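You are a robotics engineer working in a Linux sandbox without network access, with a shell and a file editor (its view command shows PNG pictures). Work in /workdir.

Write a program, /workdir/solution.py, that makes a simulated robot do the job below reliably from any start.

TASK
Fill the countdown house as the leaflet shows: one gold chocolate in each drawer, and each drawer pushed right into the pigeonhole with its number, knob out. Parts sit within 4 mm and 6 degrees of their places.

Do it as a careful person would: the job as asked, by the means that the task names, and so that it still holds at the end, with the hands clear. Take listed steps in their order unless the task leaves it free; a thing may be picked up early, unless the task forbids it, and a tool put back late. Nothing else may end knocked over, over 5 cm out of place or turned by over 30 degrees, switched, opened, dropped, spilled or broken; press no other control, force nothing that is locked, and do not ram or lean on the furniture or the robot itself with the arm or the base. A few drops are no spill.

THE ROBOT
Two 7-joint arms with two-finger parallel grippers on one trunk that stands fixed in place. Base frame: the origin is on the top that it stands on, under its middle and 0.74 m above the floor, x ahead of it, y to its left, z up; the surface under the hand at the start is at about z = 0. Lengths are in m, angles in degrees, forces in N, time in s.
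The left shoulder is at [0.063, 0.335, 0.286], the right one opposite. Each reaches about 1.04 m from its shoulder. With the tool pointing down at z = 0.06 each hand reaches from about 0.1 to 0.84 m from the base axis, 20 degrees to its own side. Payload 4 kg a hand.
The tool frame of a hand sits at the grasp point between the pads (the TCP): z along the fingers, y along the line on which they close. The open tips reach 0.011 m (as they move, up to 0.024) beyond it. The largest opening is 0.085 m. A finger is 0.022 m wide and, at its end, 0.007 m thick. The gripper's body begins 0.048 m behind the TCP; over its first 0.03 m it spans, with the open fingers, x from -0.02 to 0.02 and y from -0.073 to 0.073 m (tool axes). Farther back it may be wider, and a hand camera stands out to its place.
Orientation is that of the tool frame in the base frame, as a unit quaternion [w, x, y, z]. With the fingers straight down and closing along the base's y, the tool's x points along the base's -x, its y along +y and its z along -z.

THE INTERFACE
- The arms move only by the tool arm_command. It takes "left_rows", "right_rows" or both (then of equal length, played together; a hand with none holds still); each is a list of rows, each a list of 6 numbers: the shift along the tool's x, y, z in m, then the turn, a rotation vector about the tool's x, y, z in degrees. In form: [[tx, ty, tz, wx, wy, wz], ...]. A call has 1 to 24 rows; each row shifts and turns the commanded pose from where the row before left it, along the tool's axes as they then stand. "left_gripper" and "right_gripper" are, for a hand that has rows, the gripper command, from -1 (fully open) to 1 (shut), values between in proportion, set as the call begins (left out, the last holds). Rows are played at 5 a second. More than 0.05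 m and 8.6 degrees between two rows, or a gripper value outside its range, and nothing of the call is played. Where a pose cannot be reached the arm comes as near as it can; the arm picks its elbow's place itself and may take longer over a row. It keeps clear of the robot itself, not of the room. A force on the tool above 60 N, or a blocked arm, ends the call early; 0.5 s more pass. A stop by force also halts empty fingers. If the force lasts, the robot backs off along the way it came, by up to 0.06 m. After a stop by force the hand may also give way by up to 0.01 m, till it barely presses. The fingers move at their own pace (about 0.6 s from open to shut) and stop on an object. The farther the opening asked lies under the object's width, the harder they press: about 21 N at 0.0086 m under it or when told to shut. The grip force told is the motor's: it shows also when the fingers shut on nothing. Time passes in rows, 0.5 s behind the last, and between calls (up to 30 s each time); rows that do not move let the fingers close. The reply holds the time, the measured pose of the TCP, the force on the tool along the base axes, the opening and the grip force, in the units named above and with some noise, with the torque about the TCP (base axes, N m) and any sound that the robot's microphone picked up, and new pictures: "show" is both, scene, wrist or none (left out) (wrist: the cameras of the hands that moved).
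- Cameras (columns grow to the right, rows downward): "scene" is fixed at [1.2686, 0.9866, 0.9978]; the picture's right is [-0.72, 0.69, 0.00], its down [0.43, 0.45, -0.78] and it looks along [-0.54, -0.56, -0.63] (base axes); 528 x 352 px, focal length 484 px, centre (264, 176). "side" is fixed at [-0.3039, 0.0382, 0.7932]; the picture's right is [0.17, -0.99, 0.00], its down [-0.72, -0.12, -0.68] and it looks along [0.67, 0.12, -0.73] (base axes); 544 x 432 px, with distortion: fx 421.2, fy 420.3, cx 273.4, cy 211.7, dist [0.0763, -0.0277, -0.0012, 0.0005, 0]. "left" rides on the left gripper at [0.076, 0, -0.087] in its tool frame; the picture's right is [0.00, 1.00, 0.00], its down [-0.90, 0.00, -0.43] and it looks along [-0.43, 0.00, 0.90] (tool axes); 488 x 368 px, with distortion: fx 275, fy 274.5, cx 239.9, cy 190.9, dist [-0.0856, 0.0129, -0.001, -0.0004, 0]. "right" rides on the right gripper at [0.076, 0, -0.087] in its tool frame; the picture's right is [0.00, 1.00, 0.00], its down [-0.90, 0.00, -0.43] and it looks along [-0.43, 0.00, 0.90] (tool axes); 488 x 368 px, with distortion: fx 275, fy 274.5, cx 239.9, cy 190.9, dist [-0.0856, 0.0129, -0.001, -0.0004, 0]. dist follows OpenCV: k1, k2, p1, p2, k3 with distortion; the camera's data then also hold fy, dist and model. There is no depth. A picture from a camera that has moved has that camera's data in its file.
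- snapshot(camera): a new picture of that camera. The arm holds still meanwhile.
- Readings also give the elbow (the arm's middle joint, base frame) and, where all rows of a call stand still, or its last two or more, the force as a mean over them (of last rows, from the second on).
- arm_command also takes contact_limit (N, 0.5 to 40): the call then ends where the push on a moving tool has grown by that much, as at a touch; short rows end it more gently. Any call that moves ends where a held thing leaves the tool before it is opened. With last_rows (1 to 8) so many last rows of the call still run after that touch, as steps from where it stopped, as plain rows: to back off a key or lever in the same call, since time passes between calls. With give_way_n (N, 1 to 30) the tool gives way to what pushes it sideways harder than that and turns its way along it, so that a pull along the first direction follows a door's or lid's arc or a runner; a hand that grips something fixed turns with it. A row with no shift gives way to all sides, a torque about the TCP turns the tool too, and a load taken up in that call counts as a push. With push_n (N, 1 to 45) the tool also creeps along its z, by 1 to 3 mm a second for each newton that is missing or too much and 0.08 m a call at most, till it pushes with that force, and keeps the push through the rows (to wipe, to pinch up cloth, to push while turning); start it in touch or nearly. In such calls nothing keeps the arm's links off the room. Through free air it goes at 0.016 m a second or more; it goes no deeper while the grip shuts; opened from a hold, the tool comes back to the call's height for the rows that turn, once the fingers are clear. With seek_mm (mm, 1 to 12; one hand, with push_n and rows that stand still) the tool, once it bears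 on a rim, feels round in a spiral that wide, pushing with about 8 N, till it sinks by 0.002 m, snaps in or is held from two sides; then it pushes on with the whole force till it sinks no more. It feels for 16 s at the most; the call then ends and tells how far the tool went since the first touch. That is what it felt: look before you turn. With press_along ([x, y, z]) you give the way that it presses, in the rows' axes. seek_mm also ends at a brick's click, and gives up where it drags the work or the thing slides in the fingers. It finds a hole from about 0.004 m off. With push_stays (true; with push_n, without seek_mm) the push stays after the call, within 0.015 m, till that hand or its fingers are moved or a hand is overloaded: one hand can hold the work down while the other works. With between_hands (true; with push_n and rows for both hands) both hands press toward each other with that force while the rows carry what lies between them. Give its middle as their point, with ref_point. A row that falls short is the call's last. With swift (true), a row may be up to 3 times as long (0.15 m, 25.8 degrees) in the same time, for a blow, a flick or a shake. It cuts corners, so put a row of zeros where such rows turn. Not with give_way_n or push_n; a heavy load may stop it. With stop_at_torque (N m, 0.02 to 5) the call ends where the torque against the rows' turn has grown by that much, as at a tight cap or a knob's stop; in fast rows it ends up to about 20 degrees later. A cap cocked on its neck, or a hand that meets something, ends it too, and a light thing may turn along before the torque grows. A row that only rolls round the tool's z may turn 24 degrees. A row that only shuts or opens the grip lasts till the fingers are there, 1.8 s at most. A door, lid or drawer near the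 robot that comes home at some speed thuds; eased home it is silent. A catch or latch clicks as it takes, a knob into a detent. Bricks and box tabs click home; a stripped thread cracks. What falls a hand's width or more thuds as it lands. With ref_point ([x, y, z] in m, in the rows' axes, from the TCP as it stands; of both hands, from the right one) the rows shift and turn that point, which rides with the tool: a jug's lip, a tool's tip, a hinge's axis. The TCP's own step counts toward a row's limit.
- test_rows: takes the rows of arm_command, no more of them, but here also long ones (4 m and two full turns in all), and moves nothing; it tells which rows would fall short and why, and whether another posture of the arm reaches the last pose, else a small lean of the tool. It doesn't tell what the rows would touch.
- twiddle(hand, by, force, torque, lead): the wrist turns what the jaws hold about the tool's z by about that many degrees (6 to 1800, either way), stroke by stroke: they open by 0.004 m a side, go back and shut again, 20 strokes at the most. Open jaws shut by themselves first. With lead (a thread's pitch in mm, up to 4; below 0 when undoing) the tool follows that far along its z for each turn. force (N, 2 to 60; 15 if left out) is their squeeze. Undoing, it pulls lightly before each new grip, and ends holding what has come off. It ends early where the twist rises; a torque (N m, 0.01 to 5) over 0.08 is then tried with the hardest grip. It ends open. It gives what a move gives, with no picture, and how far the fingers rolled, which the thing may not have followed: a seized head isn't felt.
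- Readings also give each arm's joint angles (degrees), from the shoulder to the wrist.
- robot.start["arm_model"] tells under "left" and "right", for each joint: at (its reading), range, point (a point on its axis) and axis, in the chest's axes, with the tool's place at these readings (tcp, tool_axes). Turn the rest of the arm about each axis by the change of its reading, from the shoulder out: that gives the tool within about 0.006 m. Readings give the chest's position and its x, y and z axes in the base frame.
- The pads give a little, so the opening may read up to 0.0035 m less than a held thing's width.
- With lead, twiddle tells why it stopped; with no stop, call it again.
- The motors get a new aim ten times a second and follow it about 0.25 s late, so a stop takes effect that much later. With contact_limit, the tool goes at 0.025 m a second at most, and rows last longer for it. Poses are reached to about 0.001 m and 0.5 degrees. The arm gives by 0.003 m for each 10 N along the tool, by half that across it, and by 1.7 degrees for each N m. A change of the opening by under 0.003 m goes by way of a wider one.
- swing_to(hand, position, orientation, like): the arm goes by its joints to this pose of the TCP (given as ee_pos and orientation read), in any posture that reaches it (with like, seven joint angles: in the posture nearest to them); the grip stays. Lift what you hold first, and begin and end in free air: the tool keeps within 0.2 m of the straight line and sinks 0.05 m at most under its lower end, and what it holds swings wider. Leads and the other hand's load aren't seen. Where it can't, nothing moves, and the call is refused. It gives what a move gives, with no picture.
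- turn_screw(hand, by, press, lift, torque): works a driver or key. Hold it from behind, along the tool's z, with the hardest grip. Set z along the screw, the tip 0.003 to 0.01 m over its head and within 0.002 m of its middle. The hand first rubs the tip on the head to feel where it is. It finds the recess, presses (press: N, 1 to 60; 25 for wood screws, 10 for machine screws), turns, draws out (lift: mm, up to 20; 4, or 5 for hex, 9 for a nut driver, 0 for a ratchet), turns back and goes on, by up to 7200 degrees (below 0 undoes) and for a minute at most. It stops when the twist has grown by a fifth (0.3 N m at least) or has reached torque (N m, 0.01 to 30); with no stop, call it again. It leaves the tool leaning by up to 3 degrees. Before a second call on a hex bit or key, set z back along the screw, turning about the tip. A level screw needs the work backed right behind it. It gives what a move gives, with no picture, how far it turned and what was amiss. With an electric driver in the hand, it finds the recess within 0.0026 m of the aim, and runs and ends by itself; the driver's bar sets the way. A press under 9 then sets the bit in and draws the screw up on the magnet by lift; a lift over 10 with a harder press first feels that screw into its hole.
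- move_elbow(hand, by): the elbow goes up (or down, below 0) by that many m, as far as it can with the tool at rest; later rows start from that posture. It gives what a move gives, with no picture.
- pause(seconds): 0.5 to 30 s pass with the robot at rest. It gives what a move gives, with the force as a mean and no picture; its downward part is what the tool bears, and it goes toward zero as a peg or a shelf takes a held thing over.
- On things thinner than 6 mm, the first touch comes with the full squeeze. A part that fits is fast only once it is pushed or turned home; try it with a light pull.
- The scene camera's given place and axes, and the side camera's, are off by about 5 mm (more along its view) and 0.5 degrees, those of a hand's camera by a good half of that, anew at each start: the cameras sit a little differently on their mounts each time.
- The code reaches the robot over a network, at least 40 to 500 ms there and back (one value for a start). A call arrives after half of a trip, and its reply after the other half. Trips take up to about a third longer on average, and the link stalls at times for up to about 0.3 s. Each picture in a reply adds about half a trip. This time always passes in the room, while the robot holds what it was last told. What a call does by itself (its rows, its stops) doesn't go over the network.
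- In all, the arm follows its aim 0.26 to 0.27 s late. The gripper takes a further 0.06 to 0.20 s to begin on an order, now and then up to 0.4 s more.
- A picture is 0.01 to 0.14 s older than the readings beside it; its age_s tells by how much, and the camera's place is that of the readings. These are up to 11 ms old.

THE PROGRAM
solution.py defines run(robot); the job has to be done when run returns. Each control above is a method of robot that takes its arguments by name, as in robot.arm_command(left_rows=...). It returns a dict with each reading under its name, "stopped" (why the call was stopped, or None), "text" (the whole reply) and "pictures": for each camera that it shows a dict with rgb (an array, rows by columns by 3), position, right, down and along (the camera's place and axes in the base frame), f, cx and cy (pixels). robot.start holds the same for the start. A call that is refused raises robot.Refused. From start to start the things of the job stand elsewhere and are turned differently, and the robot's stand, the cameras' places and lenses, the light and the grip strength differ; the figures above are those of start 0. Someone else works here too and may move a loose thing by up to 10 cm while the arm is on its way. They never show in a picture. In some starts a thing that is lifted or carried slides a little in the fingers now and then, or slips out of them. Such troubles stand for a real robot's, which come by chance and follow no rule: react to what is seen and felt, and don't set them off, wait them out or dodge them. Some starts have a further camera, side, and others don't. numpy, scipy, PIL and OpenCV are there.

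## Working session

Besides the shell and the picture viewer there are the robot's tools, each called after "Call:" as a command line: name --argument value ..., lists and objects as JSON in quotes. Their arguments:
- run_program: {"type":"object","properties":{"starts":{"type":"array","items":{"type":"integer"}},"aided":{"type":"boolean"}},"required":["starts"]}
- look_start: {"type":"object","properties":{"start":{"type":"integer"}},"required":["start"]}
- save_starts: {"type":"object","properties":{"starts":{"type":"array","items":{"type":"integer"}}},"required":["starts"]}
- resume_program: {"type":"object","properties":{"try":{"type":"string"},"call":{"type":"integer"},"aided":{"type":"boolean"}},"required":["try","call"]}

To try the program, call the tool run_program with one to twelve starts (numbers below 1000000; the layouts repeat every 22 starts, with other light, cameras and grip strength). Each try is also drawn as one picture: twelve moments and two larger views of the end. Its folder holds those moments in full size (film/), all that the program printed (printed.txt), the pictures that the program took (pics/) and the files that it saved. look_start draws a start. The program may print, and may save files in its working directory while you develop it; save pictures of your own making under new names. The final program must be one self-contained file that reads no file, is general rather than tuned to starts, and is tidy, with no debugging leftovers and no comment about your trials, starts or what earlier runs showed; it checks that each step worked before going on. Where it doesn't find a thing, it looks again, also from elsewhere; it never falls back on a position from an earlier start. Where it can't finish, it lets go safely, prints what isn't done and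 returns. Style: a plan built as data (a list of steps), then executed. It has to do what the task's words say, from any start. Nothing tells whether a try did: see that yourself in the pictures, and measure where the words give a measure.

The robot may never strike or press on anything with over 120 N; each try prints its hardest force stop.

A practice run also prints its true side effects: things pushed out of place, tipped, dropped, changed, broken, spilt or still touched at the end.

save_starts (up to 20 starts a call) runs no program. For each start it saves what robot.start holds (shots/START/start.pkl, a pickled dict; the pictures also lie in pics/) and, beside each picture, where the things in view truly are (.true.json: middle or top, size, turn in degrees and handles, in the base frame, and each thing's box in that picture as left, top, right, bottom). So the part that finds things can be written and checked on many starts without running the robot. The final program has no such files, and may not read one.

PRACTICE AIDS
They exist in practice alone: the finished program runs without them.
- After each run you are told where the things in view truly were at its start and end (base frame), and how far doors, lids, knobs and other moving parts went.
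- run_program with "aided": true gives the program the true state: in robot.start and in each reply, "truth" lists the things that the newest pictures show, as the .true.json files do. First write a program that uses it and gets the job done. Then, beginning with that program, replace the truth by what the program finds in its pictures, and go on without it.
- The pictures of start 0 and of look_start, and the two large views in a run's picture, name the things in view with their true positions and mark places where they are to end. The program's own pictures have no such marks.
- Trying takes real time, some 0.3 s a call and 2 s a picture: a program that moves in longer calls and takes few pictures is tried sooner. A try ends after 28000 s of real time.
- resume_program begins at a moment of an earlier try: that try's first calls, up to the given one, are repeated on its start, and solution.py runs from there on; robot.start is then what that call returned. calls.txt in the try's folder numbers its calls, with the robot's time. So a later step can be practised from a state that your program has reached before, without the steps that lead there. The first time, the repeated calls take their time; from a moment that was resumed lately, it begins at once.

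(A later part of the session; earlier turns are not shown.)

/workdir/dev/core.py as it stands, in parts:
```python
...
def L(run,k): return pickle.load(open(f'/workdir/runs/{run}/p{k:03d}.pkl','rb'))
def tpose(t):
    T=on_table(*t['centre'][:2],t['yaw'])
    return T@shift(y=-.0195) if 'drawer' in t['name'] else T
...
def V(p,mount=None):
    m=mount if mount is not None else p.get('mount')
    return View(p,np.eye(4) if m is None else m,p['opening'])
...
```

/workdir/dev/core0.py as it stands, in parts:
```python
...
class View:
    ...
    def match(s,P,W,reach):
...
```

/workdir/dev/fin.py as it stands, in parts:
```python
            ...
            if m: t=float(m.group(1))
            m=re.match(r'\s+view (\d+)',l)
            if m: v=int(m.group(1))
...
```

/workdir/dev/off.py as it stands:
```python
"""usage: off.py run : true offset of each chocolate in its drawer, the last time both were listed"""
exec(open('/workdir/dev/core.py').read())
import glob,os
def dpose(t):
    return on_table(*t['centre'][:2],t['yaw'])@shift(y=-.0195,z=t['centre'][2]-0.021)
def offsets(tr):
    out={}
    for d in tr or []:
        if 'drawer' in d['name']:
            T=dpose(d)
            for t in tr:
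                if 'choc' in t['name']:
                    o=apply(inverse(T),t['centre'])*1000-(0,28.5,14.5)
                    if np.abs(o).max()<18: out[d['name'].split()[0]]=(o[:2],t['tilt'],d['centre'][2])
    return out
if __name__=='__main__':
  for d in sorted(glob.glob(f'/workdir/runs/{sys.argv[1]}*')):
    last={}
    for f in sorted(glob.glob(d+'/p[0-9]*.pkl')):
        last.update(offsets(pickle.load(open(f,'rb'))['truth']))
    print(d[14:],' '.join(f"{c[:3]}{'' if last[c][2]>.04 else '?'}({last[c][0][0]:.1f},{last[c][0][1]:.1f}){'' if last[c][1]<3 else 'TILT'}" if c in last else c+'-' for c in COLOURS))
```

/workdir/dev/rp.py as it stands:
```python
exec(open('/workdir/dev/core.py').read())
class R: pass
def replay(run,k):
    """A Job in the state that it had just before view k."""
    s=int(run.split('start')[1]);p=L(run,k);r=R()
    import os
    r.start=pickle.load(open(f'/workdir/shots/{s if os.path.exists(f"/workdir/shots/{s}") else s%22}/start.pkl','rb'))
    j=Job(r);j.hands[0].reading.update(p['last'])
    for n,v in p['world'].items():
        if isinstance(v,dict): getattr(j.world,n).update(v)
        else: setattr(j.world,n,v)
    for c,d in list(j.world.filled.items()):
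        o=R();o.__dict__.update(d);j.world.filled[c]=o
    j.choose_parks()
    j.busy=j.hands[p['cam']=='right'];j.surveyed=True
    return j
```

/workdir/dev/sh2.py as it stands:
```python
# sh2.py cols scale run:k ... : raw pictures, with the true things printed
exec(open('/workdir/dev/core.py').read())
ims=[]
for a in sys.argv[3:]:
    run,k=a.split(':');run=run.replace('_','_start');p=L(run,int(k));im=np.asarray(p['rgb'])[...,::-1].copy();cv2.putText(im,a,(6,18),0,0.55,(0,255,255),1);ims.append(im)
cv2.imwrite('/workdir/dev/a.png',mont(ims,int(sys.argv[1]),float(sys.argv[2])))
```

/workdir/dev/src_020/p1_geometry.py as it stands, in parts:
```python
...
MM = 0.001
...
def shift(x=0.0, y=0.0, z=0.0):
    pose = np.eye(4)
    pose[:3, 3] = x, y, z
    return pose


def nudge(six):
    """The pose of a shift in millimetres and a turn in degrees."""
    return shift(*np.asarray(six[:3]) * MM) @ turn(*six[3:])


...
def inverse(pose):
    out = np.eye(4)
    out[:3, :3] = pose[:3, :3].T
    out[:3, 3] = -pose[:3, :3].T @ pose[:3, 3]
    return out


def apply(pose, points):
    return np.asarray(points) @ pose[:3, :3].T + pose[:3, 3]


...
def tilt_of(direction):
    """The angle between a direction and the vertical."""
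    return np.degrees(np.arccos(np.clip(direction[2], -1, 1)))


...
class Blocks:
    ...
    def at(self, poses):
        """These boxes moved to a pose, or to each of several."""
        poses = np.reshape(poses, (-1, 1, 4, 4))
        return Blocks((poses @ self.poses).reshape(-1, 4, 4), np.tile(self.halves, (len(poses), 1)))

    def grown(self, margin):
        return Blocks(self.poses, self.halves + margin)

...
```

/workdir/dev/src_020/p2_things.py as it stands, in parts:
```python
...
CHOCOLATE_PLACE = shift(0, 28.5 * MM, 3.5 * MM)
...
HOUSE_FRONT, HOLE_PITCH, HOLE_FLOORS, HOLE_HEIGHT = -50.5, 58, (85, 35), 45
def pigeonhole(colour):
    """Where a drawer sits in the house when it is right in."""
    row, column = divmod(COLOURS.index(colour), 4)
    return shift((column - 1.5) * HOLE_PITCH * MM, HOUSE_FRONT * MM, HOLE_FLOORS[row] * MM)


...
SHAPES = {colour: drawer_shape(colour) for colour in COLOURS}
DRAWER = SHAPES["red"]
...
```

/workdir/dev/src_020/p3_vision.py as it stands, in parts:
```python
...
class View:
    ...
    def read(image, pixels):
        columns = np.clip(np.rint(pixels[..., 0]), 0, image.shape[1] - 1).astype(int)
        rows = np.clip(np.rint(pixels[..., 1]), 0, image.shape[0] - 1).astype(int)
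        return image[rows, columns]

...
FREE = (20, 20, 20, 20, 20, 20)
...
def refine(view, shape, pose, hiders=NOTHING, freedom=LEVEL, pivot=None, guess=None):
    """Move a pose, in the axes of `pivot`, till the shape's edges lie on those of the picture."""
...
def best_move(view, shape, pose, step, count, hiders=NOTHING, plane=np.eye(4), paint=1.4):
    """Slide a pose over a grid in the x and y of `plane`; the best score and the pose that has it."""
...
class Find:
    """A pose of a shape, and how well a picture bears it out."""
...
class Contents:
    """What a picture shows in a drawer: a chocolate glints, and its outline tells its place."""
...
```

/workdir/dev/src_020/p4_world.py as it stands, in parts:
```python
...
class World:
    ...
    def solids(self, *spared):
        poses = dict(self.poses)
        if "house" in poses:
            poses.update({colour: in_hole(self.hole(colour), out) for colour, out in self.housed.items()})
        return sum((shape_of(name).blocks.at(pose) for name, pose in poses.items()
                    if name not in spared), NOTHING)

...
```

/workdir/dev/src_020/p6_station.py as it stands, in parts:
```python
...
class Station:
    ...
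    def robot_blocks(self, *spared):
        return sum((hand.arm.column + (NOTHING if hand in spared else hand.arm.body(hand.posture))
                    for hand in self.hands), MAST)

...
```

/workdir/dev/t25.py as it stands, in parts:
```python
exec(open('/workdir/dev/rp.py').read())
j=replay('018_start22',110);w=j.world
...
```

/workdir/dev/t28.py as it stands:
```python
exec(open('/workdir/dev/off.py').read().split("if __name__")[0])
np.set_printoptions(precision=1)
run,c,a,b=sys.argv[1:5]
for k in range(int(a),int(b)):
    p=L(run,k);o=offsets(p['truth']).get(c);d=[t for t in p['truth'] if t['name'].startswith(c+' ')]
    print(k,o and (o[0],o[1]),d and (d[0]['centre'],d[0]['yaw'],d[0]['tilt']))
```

View /workdir/dev/a.png

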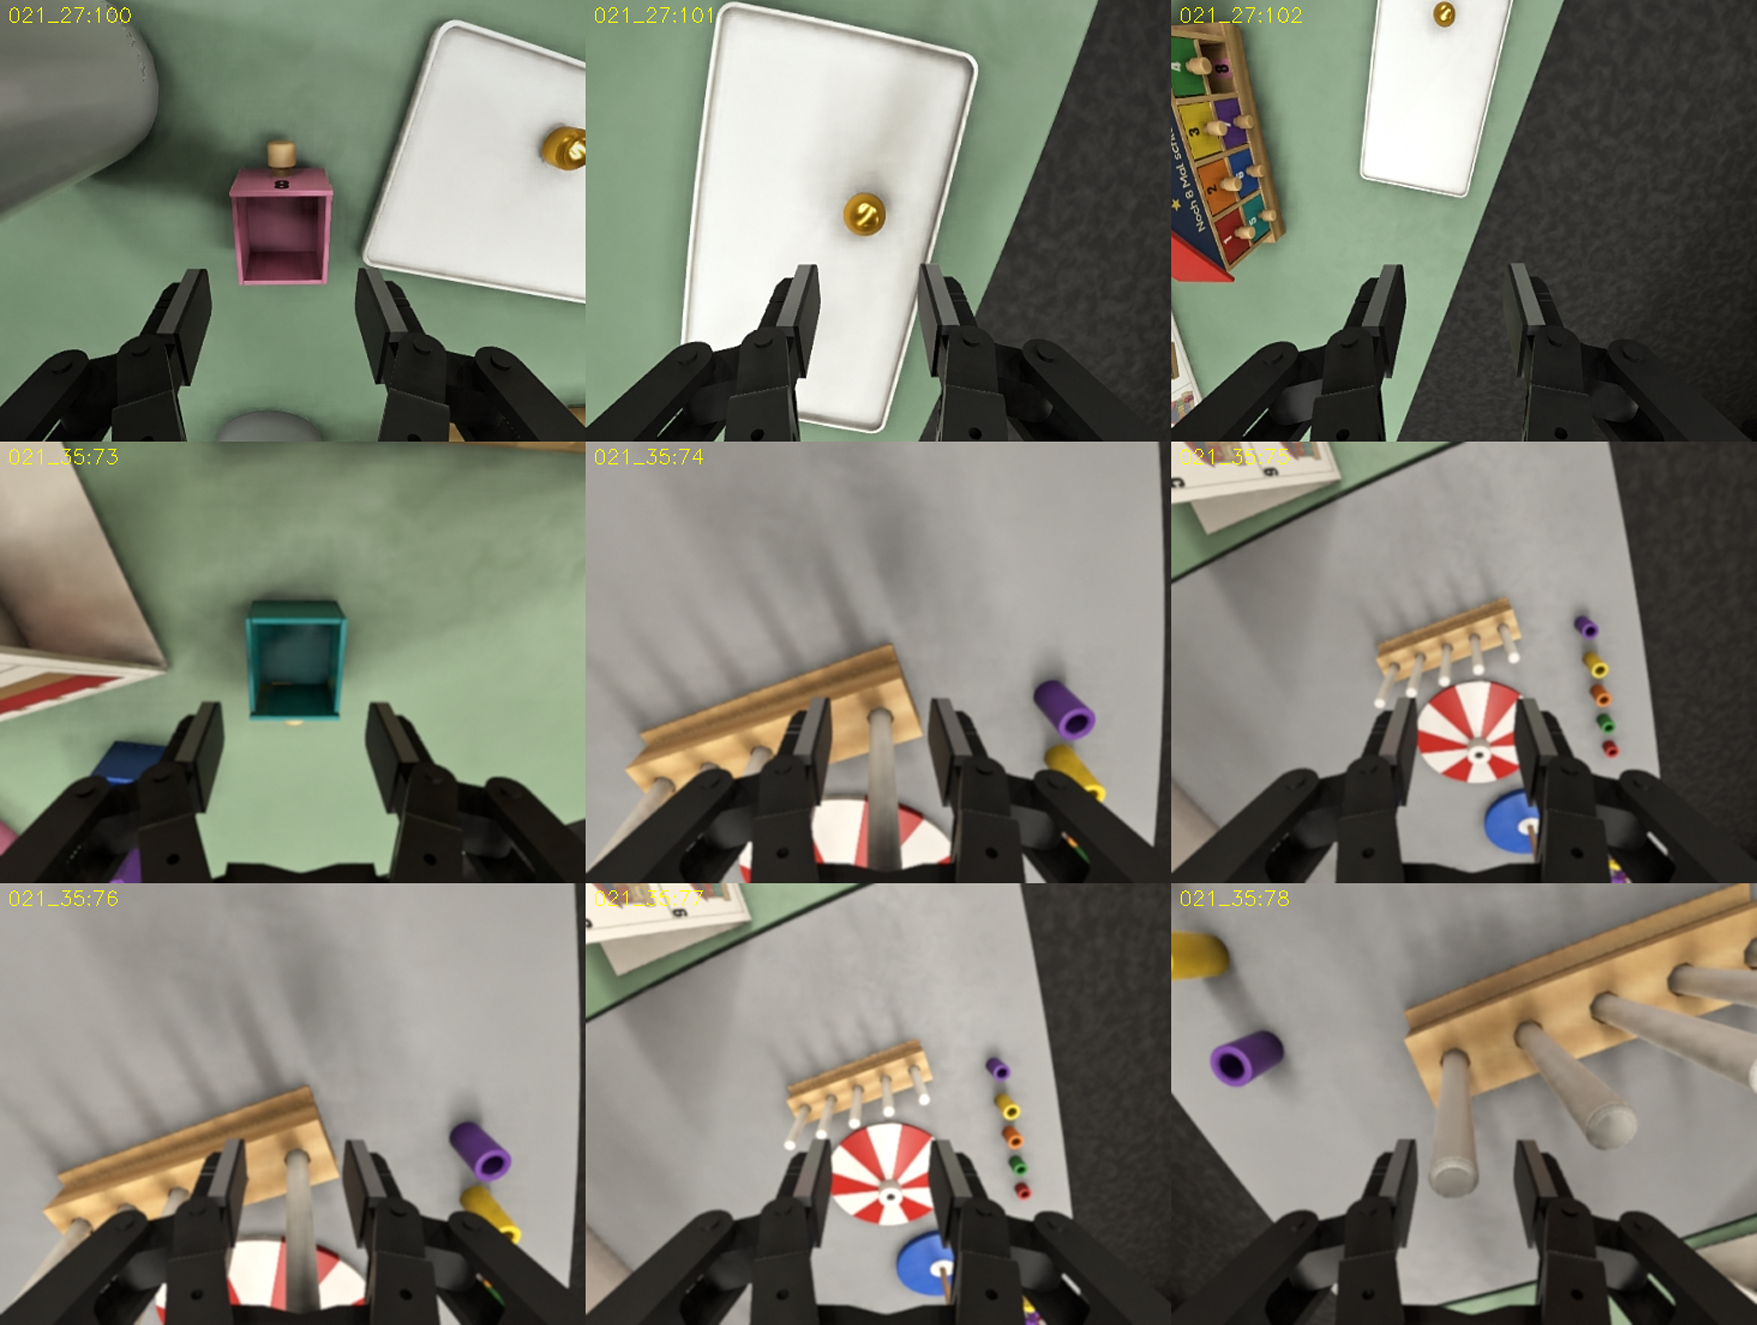

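```bash
cd /workdir; cat > dev/t30.py <<'E'
exec(open('/workdir/dev/off.py').read().split("if __name__")[0])
np.set_printoptions(precision=3)
# things in the world that are far from any true thing, and the view that brought them
for d in sorted(glob.glob(f'/workdir/runs/{sys.argv[1]}*')):
    seen=set();T0=[]
    for k,f in enumerate(sorted(glob.glob(d+'/p[0-9]*.pkl'))):
        p=pickle.load(open(f,'rb'));T0+=[t for t in p['truth'] or [] if 'choc' in t['name']]
        for n,T in p['world']['poses'].items():
            if n.startswith('choc') and n not in seen:
                seen.add(n)
                if k>0: print(d[14:],'view',k-1,n,T[:3,3],'tilt %.0f'%tilt_of(T[:3,2]),'blur %.1f'%(p['world']['blur'][n]*1000),'nearest true %.0f'%(1000*min([np.hypot(*(T[:2,3]-t['centre'][:2])) for t in T0],default=9)))
        for c in p['world']['filled']:
            if c not in seen:
                seen.add(c)
                if c not in offsets(L(d[14:],max(k-1,0))['truth']): print(d[14:],'view',k-1,c,'filled?',{a:round(float(b),2) for a,b in p['world']['filled'][c].items() if a!='pose'})
E
python dev/t30.py 021; sed -n '935,1075p' runs/021_start60/log.txt | grep -v "err\|swing" | cut -c1-190
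```

```text
021_start19 view 0 chocolate 4 [0.187 0.259 0.004] tilt 0 blur 1.5 nearest true 2
021_start19 view 0 chocolate 5 [0.248 0.153 0.004] tilt 0 blur 1.5 nearest true 2
021_start19 view 0 chocolate 6 [0.202 0.182 0.004] tilt 0 blur 1.5 nearest true 2
021_start19 view 0 chocolate 7 [0.294 0.124 0.004] tilt 0 blur 1.5 nearest true 3
021_start19 view 71 purple filled? {'share': 1.0, 'glint': 1.31, 'outline': 0.55, 'doubt': 0.0, 'full': 1.0, 'empty': 0.0}
021_start27 view 12 chocolate 8 [ 0.958 -0.614  0.004] tilt 0 blur 1.4 nearest true 915
021_start27 view 54 green filled? {'share': 1.0, 'glint': 1.27, 'outline': 0.64, 'doubt': 0.0, 'full': 1.0, 'empty': 0.0}
021_start27 view 102 chocolate 9 [0.234 0.189 0.004] tilt 0 blur 1.3 nearest true 2
021_start32 view 45 yellow filled? {'share': 1.0, 'glint': 1.29, 'outline': 0.55, 'doubt': 0.0, 'full': 1.0, 'empty': 0.0}
021_start35 view 5 red filled? {'share': 1.0, 'glint': 0.83, 'outline': 0.28, 'doubt': 0.0, 'full': 1.0, 'empty': 0.0}
021_start35 view 12 chocolate 9 [ 0.331 -0.809  0.004] tilt 0 blur 1.7 nearest true 1082
021_start35 view 12 chocolate 10 [ 0.444 -0.803  0.004] tilt 0 blur 1.6 nearest true 1081
021_start35 view 74 chocolate 11 [ 0.353 -0.806  0.004] tilt 0 blur 0.8 nearest true 734
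021_start35 view 74 chocolate 12 [ 0.365 -0.817  0.021] tilt 126 blur 0.7 nearest true 745
021_start35 view 75 chocolate 13 [ 0.542 -0.937  0.004] tilt 0 blur 1.7 nearest true 881
021_start35 view 77 chocolate 14 [ 0.542 -0.994  0.004] tilt 0 blur 1.8 nearest true 937
021_start35 view 106 purple filled? {'share': 1.0, 'glint': 1.49, 'outline': 0.61, 'doubt': 0.0, 'full': 1.0, 'empty': 0.0}
021_start44 view 69 chocolate 8 [0.391 0.253 0.   ] tilt 0 blur 1.2 nearest true 1
021_start44 view 84 blue filled? {'share': 1.0, 'glint': 1.22, 'outline': 0.65, 'doubt': 0.0, 'full': 1.0, 'empty': 0.0}
021_start60 view 0 chocolate 1 [0.075 0.143 0.004] tilt 0 blur 1.5 nearest true 2
021_start60 view 0 chocolate 2 [0.128 0.138 0.004] tilt 0 blur 1.5 nearest true 2
021_start60 view 0 chocolate 3 [0.021 0.147 0.004] tilt 0 blur 1.5 nearest true 2
021_start60 view 0 chocolate 4 [0.025 0.203 0.004] tilt 0 blur 1.6 nearest true 2
021_start60 view 0 chocolate 5 [-0.028  0.207  0.004] tilt 0 blur 1.6 nearest true 2
021_start60 view 0 chocolate 6 [0.133 0.195 0.004] tilt 0 blur 1.5 nearest true 1
021_start60 view 2 chocolate 7 [0.075 0.202 0.004] tilt 0 blur 1.3 nearest true 3
021_start60 view 91 purple filled? {'share': 1.0, 'glint': 1.49, 'outline': 0.49, 'doubt': 0.0, 'full': 1.0, 'empty': 0.0}
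  view 120 right
house [ 0.2  0.3 -1.9 -1.  -1.2  0.2] 0.7727272727272727 0.07885304659498207 1.0
lined [  0.  -63.9   0.2   1.6   0.6  -0. ]
    1380.5s cpu 92 right 3 [264.8 200.6  72.3] [72. 59.  2. 55.  4. 80. 24.]  open 14.8 27N [-0.1, 0.0, -0.1]  
  view 121 right
    1382.4s cpu 92 right 7 [265.4 198.1  72.1] [72. 59.  2. 56.  4. 80. 24.]  open 14.8 27N [0.0, 0.2, -0.1] stopped in row 3 (right hand): the force on the tool changed by as much as was as
depth [ -0.  -61.4   3.4  -0.1  -0.1   0.1]
    1383.8s cpu 92 right 3 [265.4 201.2  71.8] [73. 60.  2. 55.  5. 81. 24.]  open 14.8 27N [0.0, 0.2, -1.1]  
  view 122 right
house [ 7.3 -1.2 -0.8  2.2  1.6  1.6] 0.875 0.08759124087591241 1.0
lined [-12.4 -62.1  12.4  -3.   -2.6  -1.3]
    1385.7s cpu 92 right 3 [249.9 202.1  60.4] [76. 61.  3. 55.  6. 81. 21.]  open 14.8 27N [0.4, 0.5, -1.6]  
  view 123 right
house [-7.6  2.8 -0.5  0.4  0.8 -0.5] 0.8235294117647058 0.060714285714285714 1.0
lined [  8.1 -63.9  -2.8   1.6   1.1   0.2]
    1387.7s cpu 92 right 3 [259.9 202.5  68.2] [74. 60.  2. 55.  6. 81. 23.]  open 14.8 27N [0.5, 0.0, 0.8]  
  view 124 right
house [ 5.4 -0.3  0.7  2.   0.4 -1.1] 0.92 0.09025270758122744 1.0
lined [ -5.3 -60.3   5.6  -1.7   0.1   0.9]
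SETBACK there is no room to set pink down
    1393.8s cpu 93 right 24 [262.3 206.2  69.2] [74. 61.  2. 53.  5. 82. 22.]  open 14.8 27N [-0.1, 0.2, 0.2]  
    1397.0s cpu 93 right 12 [249.8 258.2  52.3] [76. 70.  2. 34.  5. 91. 22.]  open 14.8 26N [0.0, -0.5, 0.0]  
    1399.3s cpu 93 right 8 [249.8 256.3  31.1] [76. 71.  2. 36.  5. 89. 21.]  open 14.8 27N [-0.2, 0.6, -0.5] stopped in row 8 (right hand): the force on the tool changed by as much as was a
    1400.7s cpu 93 right 2 [249.8 256.3  31.1] [76. 71.  2. 36.  5. 89. 21.]  open 22.4 0N [0.2, 0.2, 0.0]  
    1402.7s cpu 93 right 6 [247.3 274.6  93.1] [ 76.  73.   2.  20.   5. 102.  22.]  open 22.4 0N [-0.1, 0.9, 0.5]  
  view 125 right
    1406.2s cpu 93 right 10 [196.  197.3 337.8] [74. 34. -4. 55.  2. 92. 20.]  open 22.4 0N [0.3, 0.6, 0.6]  
  view 126 right
STEP have the pink drawer at hand
STEP slide the pink drawer into its pigeonhole
    1411.8s cpu 94 right 9 [245.7 275.1  90.1] [ 76.  72.   2.  23.   4. 100.  23.]  open 34.5 0N [0.2, -0.3, -0.4]  
  view 127 right
    1416.1s cpu 95 right 4 [248.3 256.6  34.2] [76. 71.  2. 36.  5. 89. 23.]  open 34.5 0N [0.1, 0.1, -0.1]  
    1417.8s cpu 95 right 2 [248.3 256.8  34.7] [76. 71.  2. 35.  5. 89. 23.]  open 14.4 26N [0.4, -0.3, 1.1]  
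    1419.8s cpu 95 right 6 [254.6 210.8  69.9] [75. 61.  3. 53.  4. 82. 22.]  open 14.4 27N [-1.1, 0.0, -0.3]  
  view 128 right
house [0.7 0.3 3.2 3.1 2.  2.2] 0.95 0.07272727272727272 1.0
lined [ -7.4 -69.3   9.6  -3.5  -2.   -2.6]
    1421.7s cpu 95 right 3 [245.5 206.2  61.9] [78. 62.  4. 52.  6. 84. 22.]  open 14.4 27N [-0.7, 0.4, -0.3]  
  view 129 right
house [-2.7  7.9 -0.5  0.2  1.3 -0.3] 0.8888888888888888 0.06428571428571428 1.0
lined [  1.5 -69.1  -0.7   3.    0.7   0.3]
    1423.6s cpu 95 right 3 [246.9 200.3  66. ] [76. 59.  4. 57.  5. 79. 23.]  open 14.4 27N [-0.3, 0.1, 0.3]  
  view 130 right
house [-9.3 -1.2  0.4  0.2  0.2 -1.6] 0.9629629629629629 0.09642857142857143 1.0
lined [ 12.6 -60.3   0.1   0.1   1.1   2. ]
    1425.5s cpu 95 right 3 [260.7 205.1  70.2] [74. 60.  3. 53.  4. 82. 23.]  open 14.4 26N [1.0, 0.3, 0.0]  
  view 131 right
    1428.2s cpu 95 right 7 [262.7 191.7  70.1] [74. 59.  3. 58.  5. 80. 23.]  open 14.4 27N [0.4, 0.3, -0.8]  
    1430.2s cpu 95 right 6 [264.3 171.8  68.4] [74. 56.  3. 64.  5. 76. 24.]  open 14.4 26N [-0.3, 0.3, -0.4]  
    1431.6s cpu 95 right 3 [263.8 173.8  67.8] [74. 56.  3. 63.  5. 76. 24.]  open 14.4 27N [1.5, -2.4, 1.4]  
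    1433.4s cpu 95 right 5 [264.4 169.3  67.6] [73. 56.  3. 64.  5. 75. 24.]  open 14.4 26N [1.6, -0.1, 1.1] stopped in row 5 (right hand): the force on the tool changed by as much as was as
depth [ -0.  -27.5   1.5  -0.    0.3   0.1]
    1435.0s cpu 95 right 2 [264.4 169.4  67.5] [73. 56.  3. 64.  5. 75. 24.]  open 22.5 0N [0.3, -0.1, -0.3]  
    1437.0s cpu 95 right 6 [262.  186.7 128.3] [74. 54.  3. 56.  5. 85. 24.]  open 22.5 0N [-0.1, -0.5, 0.3]  
  view 132 right
house [-0.   0.4  1.   0.2 -0.   0. ] 0.9069767441860465 0.2847682119205298 1.0
gauge pink None
STEP push the pink drawer right in
    1439.3s cpu 95 right 4 [259.2 213.2  93.4] [75. 63.  3. 45.  5. 91. 23.]  open 0.0 20N [-0.3, 0.3, 0.7]  
  view 133 right
house [ 1.5 -2.4  0.5 -1.  -0.2 -0.7] 0.9384615384615385 0.23214285714285715 1.0
    1441.2s cpu 95 right 3 [259.  199.6  71.4] [74. 61.  3. 52.  5. 84. 22.]  open 0.0 19N [-0.1, -0.5, -0.4]  
    1444.2s cpu 95 right 11 [265.3 168.8  72.9] [73. 57.  2. 62.  6. 78. 23.]  open 0.0 17N [-1.0, 2.2, 1.4]  
    1445.7s cpu 95 right 10 [265.1 167.1  73.8] [73. 56.  2. 62.  6. 78. 23.]  open 0.0 16N [0.1, -0.4, 2.0] stopped in row 3 (right hand): the force on the tool changed by as much as was as
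pushed [-0.3 -5.3  2.1 -0.4  0.1 -0.2]
    1447.2s cpu 95 right 4 [260.2 213.2  91.4] [74. 64.  2. 44.  6. 92. 23.]  open 0.0 19N [1.3, -0.3, 0.0]  
  view 134 right
house [ 1.2 -1.6  0.5 -0.5  0.1 -0.7] 0.9193548387096774 0.2222222222222222 1.0
gauge pink None
SETBACK the pink drawer still stands out
    1450.7s cpu 96 right 10 [212.8 198.5 340.4] [73. 34. -3. 53.  2. 93. 22.]  open 0.0 19N [-0.1, -0.2, -0.6]  
  view 135 right
STEP push the pink drawer right in
    1455.0s cpu 96 right 9 [262.8 189.1  94. ] [74. 59.  2. 53.  6. 86. 23.]  open 0.0 19N [0.6, -0.9, -0.4]  
  view 136 right
house [ 1.  -0.6  1.4 -0.1 -0.2 -0.5] 0.9041095890410958 0.26258992805755393 1.0
    1456.9s cpu 96 right 3 [262.4 176.8  70.8] [73. 59.  2. 58.  6. 81. 22.]  open 0.0 20N [0.2, -0.1, -0.8]  
    1458.5s cpu 96 right 5 [264.5 170.8  72.7] [73. 58.  3. 60.  5. 81. 24.]  open 0.0 19N [0.2, -0.7, 0.5] stopped in row 4 (right hand): the force on the tool changed by as much as was ask
pushed [ 0.2 -9.7  1.8 -0.1 -0.3 -0.1]
    1460.1s cpu 96 right 4 [262.1 189.4  93.9] [74. 59.  3. 53.  5. 86. 24.]  open 0.0 19N [0.2, 0.8, -0.1]  
  view 137 right
house [ 1.2 -0.7  1.3  0.1 -0.  -0.6] 0.958904109589041 0.26258992805755393 1.0
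gauge pink None
SETBACK the pink drawer still stands out
    1463.5s cpu 96 right 10 [219.4 195.  339.4] [72. 34. -2. 53.  1. 93. 24.]  open 0.0 19N [0.5, 0.3, -0.6]  
  view 138 right
STEP push the pink drawer right in
    1467.7s cpu 96 right 9 [263.7 193.7  96.2] [74. 59.  3. 52.  6. 87. 23.]  open 0.0 20N [-0.3, 0.7, -0.4]  
  view 139 right
house [ 1.2 -1.1  1.2 -0.1 -0.  -0.7] 0.8831168831168831 0.27697841726618705 1.0
    1469.7s cpu 96 right 3 [262.9 183.3  69.3] [74. 60.  2. 56.  6. 83. 22.]  open 0.0 20N [-0.3, 0.2, 0.3]  
    1471.9s cpu 96 right 7 [263.3 166.   69. ] [73. 57.  2. 62.  6. 79. 22.]  open 0.0 19N [-0.4, -0.3, 0.1]  
    1474.2s cpu 96 right 9 [264.1 158.5  69.8] [73. 56.  2. 64.  7. 78. 23.]  open 0.0 17N [0.3, 0.7, -1.0] stopped in row 7 (right hand): the force on the tool changed by as much as was ask
pushed [ 1.1  3.1 -0.7 -0.4  0.2  0.3]
    1475.8s cpu 96 right 4 [261.4 194.6  93.6] [74. 60.  2. 50.  6. 88. 23.]  open 0.0 19N [0.9, 0.8, 0.4]  
  view 140 right
house [ 0.7 -1.5  0.6 -0.5 -0.1 -0.5] 0.9154929577464789 0.25539568345323743 1.0
gauge pink None
    1479.2s cpu 97 right 10 [217.8 194.9 340.2] [72. 34. -3. 54.  2. 92. 23.]  open 0.0 20N [-0.7, 0.1, -0.1]  
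```

```bash
cd /workdir; python dev/t28.py 021_start60 pink 118 141; python dev/t28.py 021_start32 green 74 86; sed -n '600,662p' runs/021_start32/log.txt | grep -v "err\|swing" | cut -c1-190; grep -h "pushed" runs/021*/log.txt;  python dev/sh2.py 3 1.2 021_60:119 021_60:120 021_60:122 021_60:132 021_60:133 021_60:134 021_35:5 021_35:12 021_27:12
```

```text
118 (array([-1.2, -0.8]), 1) ([0.268, 0.17, 0.063], -174.0, 1)
119 (array([-1.9, -0.7]), 2) ([0.268, 0.166, 0.064], -172.0, 2)
120 (array([-1.9, -0.7]), 1) ([0.269, 0.164, 0.059], -172.0, 1)
121 (array([-0.9, -0.8]), 1) ([0.27, 0.163, 0.061], -172.0, 1)
122 (array([-1.9, -0.7]), 1) ([0.27, 0.164, 0.062], -172.0, 1)
123 (array([-1.7, -0.6]), 3) ([0.256, 0.165, 0.052], -171.0, 3)
124 (array([-1.7, -0.6]), 1) ([0.266, 0.165, 0.059], -171.0, 1)
125 (array([-1.9, -0.7]), 0) ([0.255, 0.219, 0.021], -172.0, 0)
126 (array([-1.9, -0.7]), 0) ([0.255, 0.219, 0.021], -172.0, 0)
127 (array([-1.9, -0.7]), 0) ([0.255, 0.219, 0.021], -172.0, 0)
128 (array([-2.1, -0.7]), 1) ([0.259, 0.173, 0.056], -174.0, 1)
129 (array([-1.7, -0.6]), 5) ([0.252, 0.168, 0.051], -171.0, 5)
130 (array([-1.9, -1.6]), 2) ([0.253, 0.162, 0.053], -171.0, 2)
131 (array([-2. , -0.7]), 1) ([0.265, 0.167, 0.057], -173.0, 1)
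132 (array([-0.9,  0.2]), 13) ([0.269, 0.135, 0.055], -173.0, 13)
133 (array([-0.9,  0.2]), 13) ([0.269, 0.135, 0.055], -173.0, 13)
134 (array([-1.1, -1.8]), 0) ([0.27, 0.125, 0.057], -173.0, 0)
135 (array([-1.1, -1.8]), 0) ([0.27, 0.125, 0.057], -173.0, 0)
136 (array([-1.1, -1.8]), 0) ([0.27, 0.125, 0.057], -173.0, 0)
137 (array([-1. , -1.8]), 0) ([0.271, 0.12, 0.057], -172.0, 0)
138 (array([-1. , -1.8]), 0) ([0.271, 0.12, 0.057], -172.0, 0)
139 (array([-1. , -1.8]), 0) ([0.271, 0.12, 0.057], -172.0, 0)
140 (array([-1.1, -1.8]), 0) ([0.273, 0.103, 0.057], -173.0, 0)
74 (array([ 0.4, -0.1]), 1) ([0.168, -0.026, 0.107], 156.0, 1)
75 (array([-0.6,  0.5]), 1) ([0.163, -0.031, 0.105], 158.0, 1)
76 (array([ 0.4, -0.1]), 1) ([0.166, -0.031, 0.107], 156.0, 1)
77 (array([ 0.6, -0.1]), 1) ([0.164, -0.03, 0.105], 157.0, 1)
78 (array([ 0.6, -0.1]), 1) ([0.164, -0.03, 0.104], 157.0, 1)
79 (array([ 0.6, -0.1]), 1) ([0.167, -0.031, 0.109], 157.0, 1)
80 (array([ 0.6, -0.1]), 0) ([0.15, -0.072, 0.107], 157.0, 0)
81 (array([ 0.6, -0.1]), 0) ([0.15, -0.072, 0.107], 157.0, 0)
82 (array([ 0.6, -0.1]), 0) ([0.143, -0.089, 0.107], 157.0, 0)
83 (array([ 0.6, -0.1]), 0) ([0.143, -0.089, 0.107], 157.0, 0)
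84 (array([ 0.6, -0.1]), 0) ([0.143, -0.089, 0.107], 157.0, 0)
85 (array([ 0.6, -0.1]), 0) ([0.143, -0.09, 0.107], 157.0, 0)
  view 78 right
held [ 0.4 -0.8 -0.   0.3  0.2 -0.3] 0.9574468085106383 0.9215686274509803 0.9166667
house [-1.3 -0.   0.6  0.   0.4  0.4] 0.7411764705882353 0.28716216216216217 1.0
lined [  2.7 -63.   -0.5   1.    0.8   0.2]
    824.4s cpu 58 right 3 [183.2   8.3 120.2] [ 47.  52. -41.  86.  22.  87. 155.]  open 14.9 26N [-0.8, 0.5, 0.0]  
  view 79 right
held [-0.3  0.8  0.2  0.  -0.3 -0.1] 0.9468085106382979 0.9215686274509803 0.8611111
house [-0.8 -0.  -0.2 -0.2  0.   0.2] 0.7380952380952381 0.2847457627118644 1.0
lined [  0.3 -63.7   4.4  -0.1   0.2  -0.1]
    827.0s cpu 58 right 7 [178.5  -4.  119.2] [ 46.  51. -42.  89.  22.  85. 154.]  open 14.9 26N [0.3, -0.7, -0.3]  
    829.1s cpu 58 right 7 [170.3 -22.2 118.1] [ 45.  50. -42.  93.  22.  83. 154.]  open 14.9 26N [-0.7, -0.3, -0.4]  
    830.4s cpu 58 right 3 [168.2 -26.2 117. ] [ 45.  50. -42.  94.  22.  82. 153.]  open 14.9 26N [-0.1, 0.2, 0.9]  
    832.3s cpu 58 right 6 [166.3 -32.2 117.8] [ 44.  49. -43.  95.  22.  82. 153.]  open 14.9 26N [1.1, -0.1, -0.3]  
depth [  0.3 -19.7   2.2   0.1  -0.4  -0.1]
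    833.6s cpu 58 right 2 [166.3 -32.2 117.7] [ 44.  49. -43.  95.  22.  82. 153.]  open 22.5 0N [0.0, 0.4, 0.3]  
    835.5s cpu 58 right 6 [180.4  -0.8 169.1] [ 45.  48. -44.  85.  20.  92. 155.]  open 22.5 0N [-0.8, 0.1, 0.2]  
  view 80 right
house [-0.3 -0.3 -1.1 -0.3 -0.1  0.1] 0.7707006369426752 0.4937106918238994 1.0
gauge green 19
STEP push the green drawer right in
    837.3s cpu 58 right 3 [182.    4.3 138.8] [ 46.  52. -42.  84.  21.  90. 154.]  open 0.1 18N [0.0, -0.2, 0.0]  
  view 81 right
house [-0.3  0.1 -1.5 -0.3  0.1  0.2] 0.7862068965517242 0.4915254237288136 1.0
    839.0s cpu 58 right 3 [176.3  -7.6 110.7] [ 46.  52. -41.  89.  22.  85. 154.]  open 0.1 19N [0.7, 0.2, -0.1]  
    841.5s cpu 58 right 9 [166.8 -32.3 113.3] [ 44.  50. -42.  95.  21.  82. 153.]  open 0.1 19N [-0.1, 0.2, 0.4]  
    843.0s cpu 58 right 9 [165.7 -33.2 113.5] [ 44.  50. -42.  95.  21.  81. 153.]  open 0.1 16N [0.1, -0.1, 0.2] stopped in row 4 (right hand): the force on the tool changed by as much as w
pushed [ 0.2 -3.2  1.2 -0.1 -0.2 -0. ]
    844.5s cpu 58 right 4 [182.    6.2 138. ] [ 46.  52. -42.  84.  21.  90. 154.]  open 0.1 18N [-0.8, -0.5, 0.3]  
  view 82 right
house [-1.7 -0.8  2.4  0.1  0.2  0.2] 0.8597560975609756 0.5559322033898305 1.0
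gauge green -1
SETBACK the green drawer still stands out
    847.8s cpu 58 right 10 [252.8 167.9 340.3] [ 48.  38. -47.  56.  27.  95. 161.]  open 0.1 18N [-0.6, -0.7, 0.4]  
  view 83 right
STEP push the green drawer right in
    852.7s cpu 59 right 9 [174.6  -9.3 136.9] [ 39.  57. -58.  88.  30.  92. 143.]  open 0.1 18N [0.0, 0.0, 0.8]  
  view 84 right
house [-1.4 -0.6 -0.3 -0.2  0.5  0.3] 0.6838709677419355 0.5272108843537415 1.0
    854.4s cpu 59 right 3 [170.2 -24.4 114.1] [ 38.  58. -58.  92.  31.  88. 142.]  open 0.1 19N [-0.5, 0.2, 0.1]  
    855.9s cpu 59 right 4 [167.7 -30.2 113. ] [ 38.  58. -58.  94.  31.  87. 141.]  open 0.1 18N [-0.4, -0.8, 0.9]  
    857.4s cpu 59 right 9 [165.3 -33.7 113.6] [ 38.  57. -58.  95.  31.  87. 141.]  open 0.1 18N [-0.2, -0.5, -0.3] stopped in row 4 (right hand): the force on the tool changed by as much as
pushed [ 0.  -1.8  0.9  0.   0.2  0.3]
    859.0s cpu 59 right 4 [177.1  -8.7 138.2] [ 39.  57. -58.  88.  30.  93. 143.]  open 0.1 19N [1.1, 0.4, 0.0]  
  view 85 right
house [-1.7 -1.   2.3 -0.2  0.3  0.4] 0.7784431137724551 0.5680272108843537 1.0
gauge green -1
pushed [-0.1  1.4  0.1  0.1 -0.2 -0.3]
pushed [-0.4  1.4  0.4  0.3 -0.2 -0.1]
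pushed [ 0.1 -0.3  0.1  0.1 -0.1  0.2]
pushed [ 1.5 -0.4 -0.7  0.1 -0.1  0.1]
pushed [ 1.2  0.6  0.2 -0.2  0.3 -0.1]
pushed [ 0.4 -0.6  0.5 -0.1 -0.3 -0.1]
pushed [ 0.4 -0.3 -0.4  0.  -0.  -0.1]
pushed [-1.8  1.  -0.2  0.  -0.   0.2]
pushed [ 0.1 -1.3  0.7 -0.  -0.   0.2]
pushed [ 0.2 -3.2  1.2 -0.1 -0.2 -0. ]
pushed [ 0.  -1.8  0.9  0.   0.2  0.3]
pushed [ 1.1 -0.7 -0.1 -0.4 -0.  -0.1]
pushed [-0.3 -1.3 -0.8 -0.3  0.1  0.2]
pushed [ 0.9 -0.9 -0.5 -0.4 -0.2 -0.3]
pushed [-0.3 -1.5 -0.1 -0.1  0.  -0.1]
pushed [ 0.3  0.5 -0.5 -0.3 -0.3  0.1]
pushed [ 0.5  0.4 -0.3 -0.1 -0.3 -0.2]
pushed [ 1.   0.6 -0.4  0.   0.1 -0.1]
pushed [ 0.2  0.3  1.   0.2 -0.1  0. ]
pushed [-0.6  0.6 -0.8  0.2 -0.2  0.1]
pushed [ 0.1  0.3  0.3 -0.1  0.3 -0.4]
pushed [-0.8  0.6 -0.4 -0.2  0.3 -0. ]
pushed [ 1.1  0.3  0.9 -0.2 -0.1 -0.1]
pushed [-0.5 -0.  -0.7 -0.   0.3  0. ]
pushed [ 2.6  0.1 -0.2 -0.1 -0.  -0.3]
pushed [ 1.3  1.6  0.4  0.1 -0.   0.1]
pushed [-0.5  0.1  0.6  0.1  0.1 -0.2]
pushed [-0.3 -5.3  2.1 -0.4  0.1 -0.2]
pushed [ 0.2 -9.7  1.8 -0.1 -0.3 -0.1]
pushed [ 1.1  3.1 -0.7 -0.4  0.2  0.3]
```

View /workdir/dev/a.png

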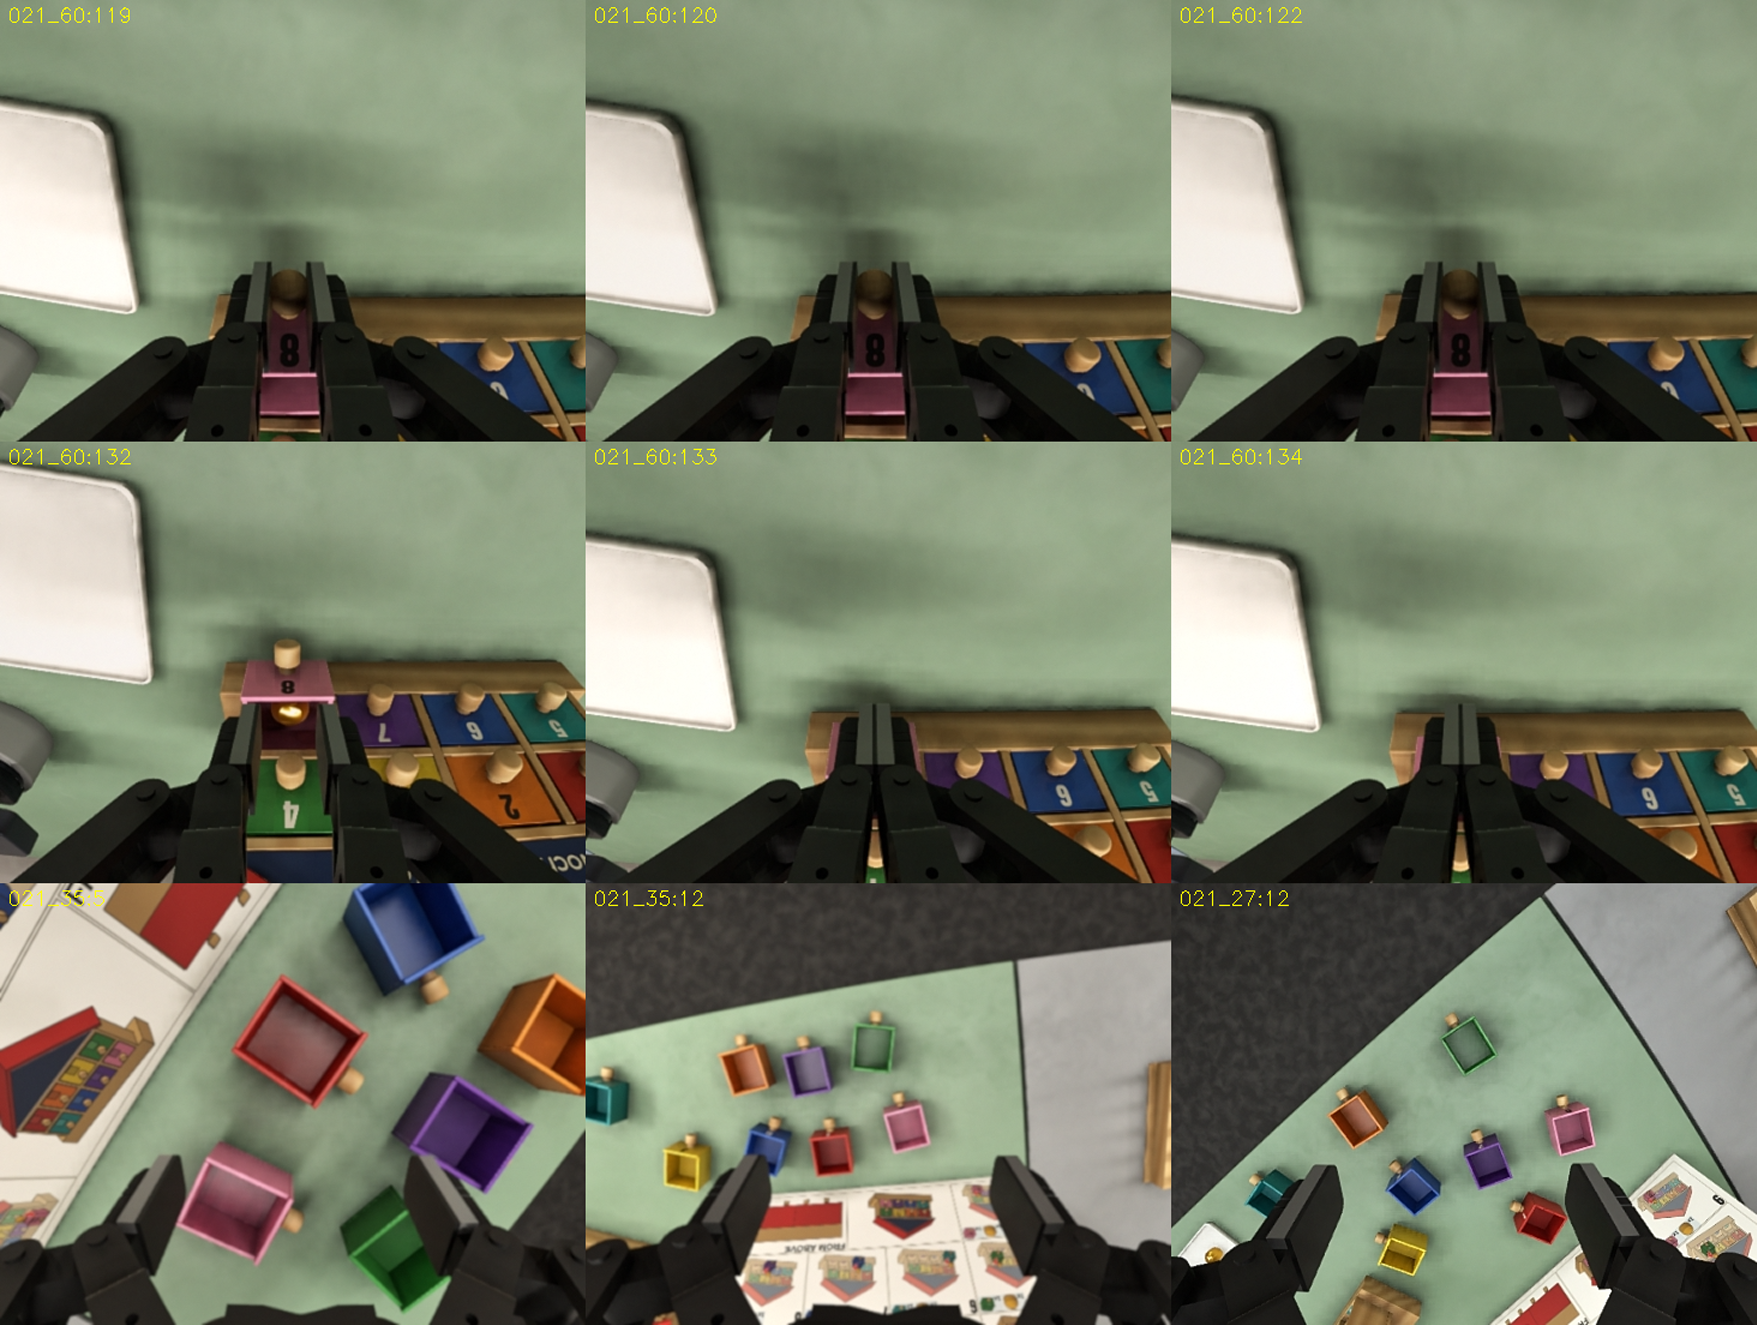

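```bash
cd /workdir; export OMP_NUM_THREADS=1; cat > dev/t31.py <<'E'
exec(open('/workdir/dev/rp.py').read())
exec(open('/workdir/dev/off.py').read().split('"""')[2].split("if __name__")[0])
import re
np.set_printoptions(precision=1)
VAR={'free':(FREE,0),'t2':((2,2,2,.3,.3,.3),1),'t1':((1,1,1,.15,.15,.15),1),'t05':((.5,.5,.5,.07,.07,.07),1),'none':None}
rows=[];cont=[]
for d in sorted(glob.glob(f'/workdir/runs/{sys.argv[1]}*')):
    ls=open(d+'/log.txt').read().split('\n');run=d[14:]
    for i,l in enumerate(ls):
        if l.startswith('STEP slide'): c=l.split()[3]
        m=re.match(r'\s+view (\d+)',l)
        if m: k=int(m.group(1))
        if l.startswith('lined'):
            j=replay(run,k);p=L(run,k);v=V(p);w=j.world;known=w.poses['house'];sh=SHAPES['house']
            td=[t for t in p['truth'] if t['name'].startswith(c+' ')];th=[t for t in p['truth'] if 'house' in t['name']]
            if not td or not th: continue
            lined=np.array(l[l.index('[')+1:l.index(']')].split(),float)
            hid=j.robot_blocks(j.busy)+w.solids('house')+DRAWER.blocks.at(known@pigeonhole(c)@nudge(lined)).grown(.007)
            out={}
            for n,var in VAR.items():
                if var is None: out[n]=known;continue
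                piv=known@shift(0,HOUSE_FRONT*MM,.08) if var[1] else None
                f=max((Find(v,sh,refine(v,sh,known,hid,var[0],piv,g) if var[1] else refine(v,sh,g,hid,FREE),hid) for g in (known,best_move(v,sh,known,.002,4,hid)[1])),key=lambda f:f.merit)
                out[n]=f.pose
                if n=='free': share,sup=f.share,f.support
            drawer=out['free']@pigeonhole(c)@nudge(lined)
            true=apply(inverse(tpose(th[0])@pigeonhole(c)),td[0]['centre'])*1000
            e={n:apply(inverse(T@pigeonhole(c))@drawer,(0,.0195,.021))*1000-true for n,T in out.items()}
            ct=Contents(v,drawer);o=offsets(p['truth']).get(c)
            if o: cont.append((run,k,c,ct.share,ct.full,ct.doubt*1000,(ct.pose-CHOCOLATE_PLACE)[:2,3]*1000,o[0]))
            rows.append((run,k,c,share,sup,e))
pickle.dump((rows,cont),open('/workdir/dev/t31.pkl','wb'))
for lo,hi in ((0,.15),(.15,.3),(.3,.42),(.42,1)):
    R_=[r for r in rows if lo<=r[3]<hi];print('share',lo,hi,len(R_))
    for n in VAR:
        E=np.array([r[5][n] for r in R_])
        if len(E): print('   ',n,'mean',E.mean(0),'std',E.std(0),'max',np.abs(E-(0,0,-1)).max(0))
E=np.array([r[6]-r[7] for r in cont if r[4]]);print(len(cont),len(E),E.mean(0),E.std(0),np.abs(E).max(0))
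for r in cont:
    if not r[4] or np.abs(r[6]-r[7]).max()>1.6: print(r)
E
time python dev/t31.py 021
```

```text
share 0 0.15 12
    free mean [-1.3 -0.   1.4] std [6.1 2.4 3.6] max [12.5  3.6  9.4]
    t2 mean [-1.3  0.4 -0.5] std [7.9 2.6 5. ] max [20.   6.7 13.1]
    t1 mean [-1.6  0.2 -0.3] std [8.6 2.7 5. ] max [20.2  6.2 13.3]
    t05 mean [-1.6  0.1 -0.4] std [8.7 2.8 4.8] max [20.3  6.2 13.2]
    none mean [-1.5  0.2 -0.3] std [8.8 2.8 4.8] max [20.5  6.4 13.2]
share 0.15 0.3 46
    free mean [-0.1  0.7  0.8] std [1.1 0.9 1.2] max [4.6 2.5 7. ]
    t2 mean [-0.   0.9  0.4] std [1.  0.7 0.9] max [4.2 2.4 4.9]
    t1 mean [0.1 0.9 0.3] std [0.8 0.6 0.6] max [3.8 2.5 2.8]
    t05 mean [0.1 0.8 0.5] std [0.7 0.6 0.6] max [1.3 2.2 2.7]
    none mean [-0.1  0.7  0.8] std [1.2 0.8 0.6] max [3.1 2.5 3.2]
share 0.3 0.42 50
    free mean [0.1 1.  0.2] std [0.6 0.6 0.6] max [1.5 1.9 4.1]
    t2 mean [0.1 1.1 0.1] std [0.5 0.5 0.4] max [1.4 2.  1.9]
    t1 mean [0.1 1.  0.1] std [0.5 0.5 0.4] max [1.3 2.  1.9]
    t05 mean [0.1 0.9 0.2] std [0.6 0.6 0.4] max [1.2 1.9 2.5]
    none mean [0.2 0.7 0.7] std [0.8 0.8 0.6] max [1.8 3.1 3.7]
share 0.42 1 23
    free mean [ 0.1  1.2 -0.4] std [0.6 0.8 1.2] max [1.5 4.3 4.6]
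    t2 mean [ 0.2  1.2 -0.3] std [0.6 0.8 1.2] max [1.5 4.3 4.6]
    t1 mean [ 0.3  1.2 -0.3] std [0.6 0.8 1.2] max [1.5 4.2 4.6]
    t05 mean [ 0.4  1.1 -0.2] std [0.6 0.8 1.2] max [1.4 4.1 4.5]
    none mean [0.5 0.5 0.2] std [0.6 0.9 1.3] max [2.2 3.3 4.6]
114 102 [ 0.  -0.1] [0.5 0.5] [1.6 1.4]
('021_start60', 114, 'pink', np.float32(0.0), np.False_, np.float64(967.4019055165236), array([-1., 13.]), array([-1.9, -1.6]))
('021_start60', 115, 'pink', np.float32(0.0), np.False_, np.float64(949.442557886797), array([ 1.5, 13. ]), array([-2. , -0.7]))
('021_start60', 116, 'pink', np.float32(0.0), np.False_, np.float64(1002.5092677475164), array([ 0., 11.]), array([-1.9, -0.7]))
('021_start60', 118, 'pink', np.float32(0.0), np.False_, np.float64(916.2016644196563), array([ 0.5, 13. ]), array([-1.2, -0.8]))
('021_start60', 119, 'pink', np.float32(0.0), np.False_, np.float64(926.4002553950111), array([0.9, 8.6]), array([-1.9, -0.7]))
('021_start60', 120, 'pink', np.float32(0.0), np.False_, np.float64(987.9743844756825), array([-1.3, 12.7]), array([-1.9, -0.7]))
('021_start60', 122, 'pink', np.float32(0.0), np.False_, np.float64(1008.1431855220644), array([ 1.9, -8.3]), array([-1.9, -0.7]))
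('021_start60', 123, 'pink', np.float32(0.0), np.False_, np.float64(1028.774317197434), array([ 1., 13.]), array([-1.7, -0.6]))
('021_start60', 124, 'pink', np.float32(0.0), np.False_, np.float64(981.4438743272699), array([-0.1,  8.7]), array([-1.7, -0.6]))
('021_start60', 128, 'pink', np.float32(0.0), np.False_, np.float64(957.075221555641), array([ 1. , 10.5]), array([-2.1, -0.7]))
('021_start60', 129, 'pink', np.float32(0.0), np.False_, np.float64(1074.8408520844134), array([-2., 13.]), array([-1.7, -0.6]))
('021_start60', 130, 'pink', np.float32(0.0), np.False_, np.float64(989.079681594959), array([ 1.5, 13. ]), array([-1.9, -1.6]))
real	0m32.994s
user	0m31.931s
sys	0m0.854s
```

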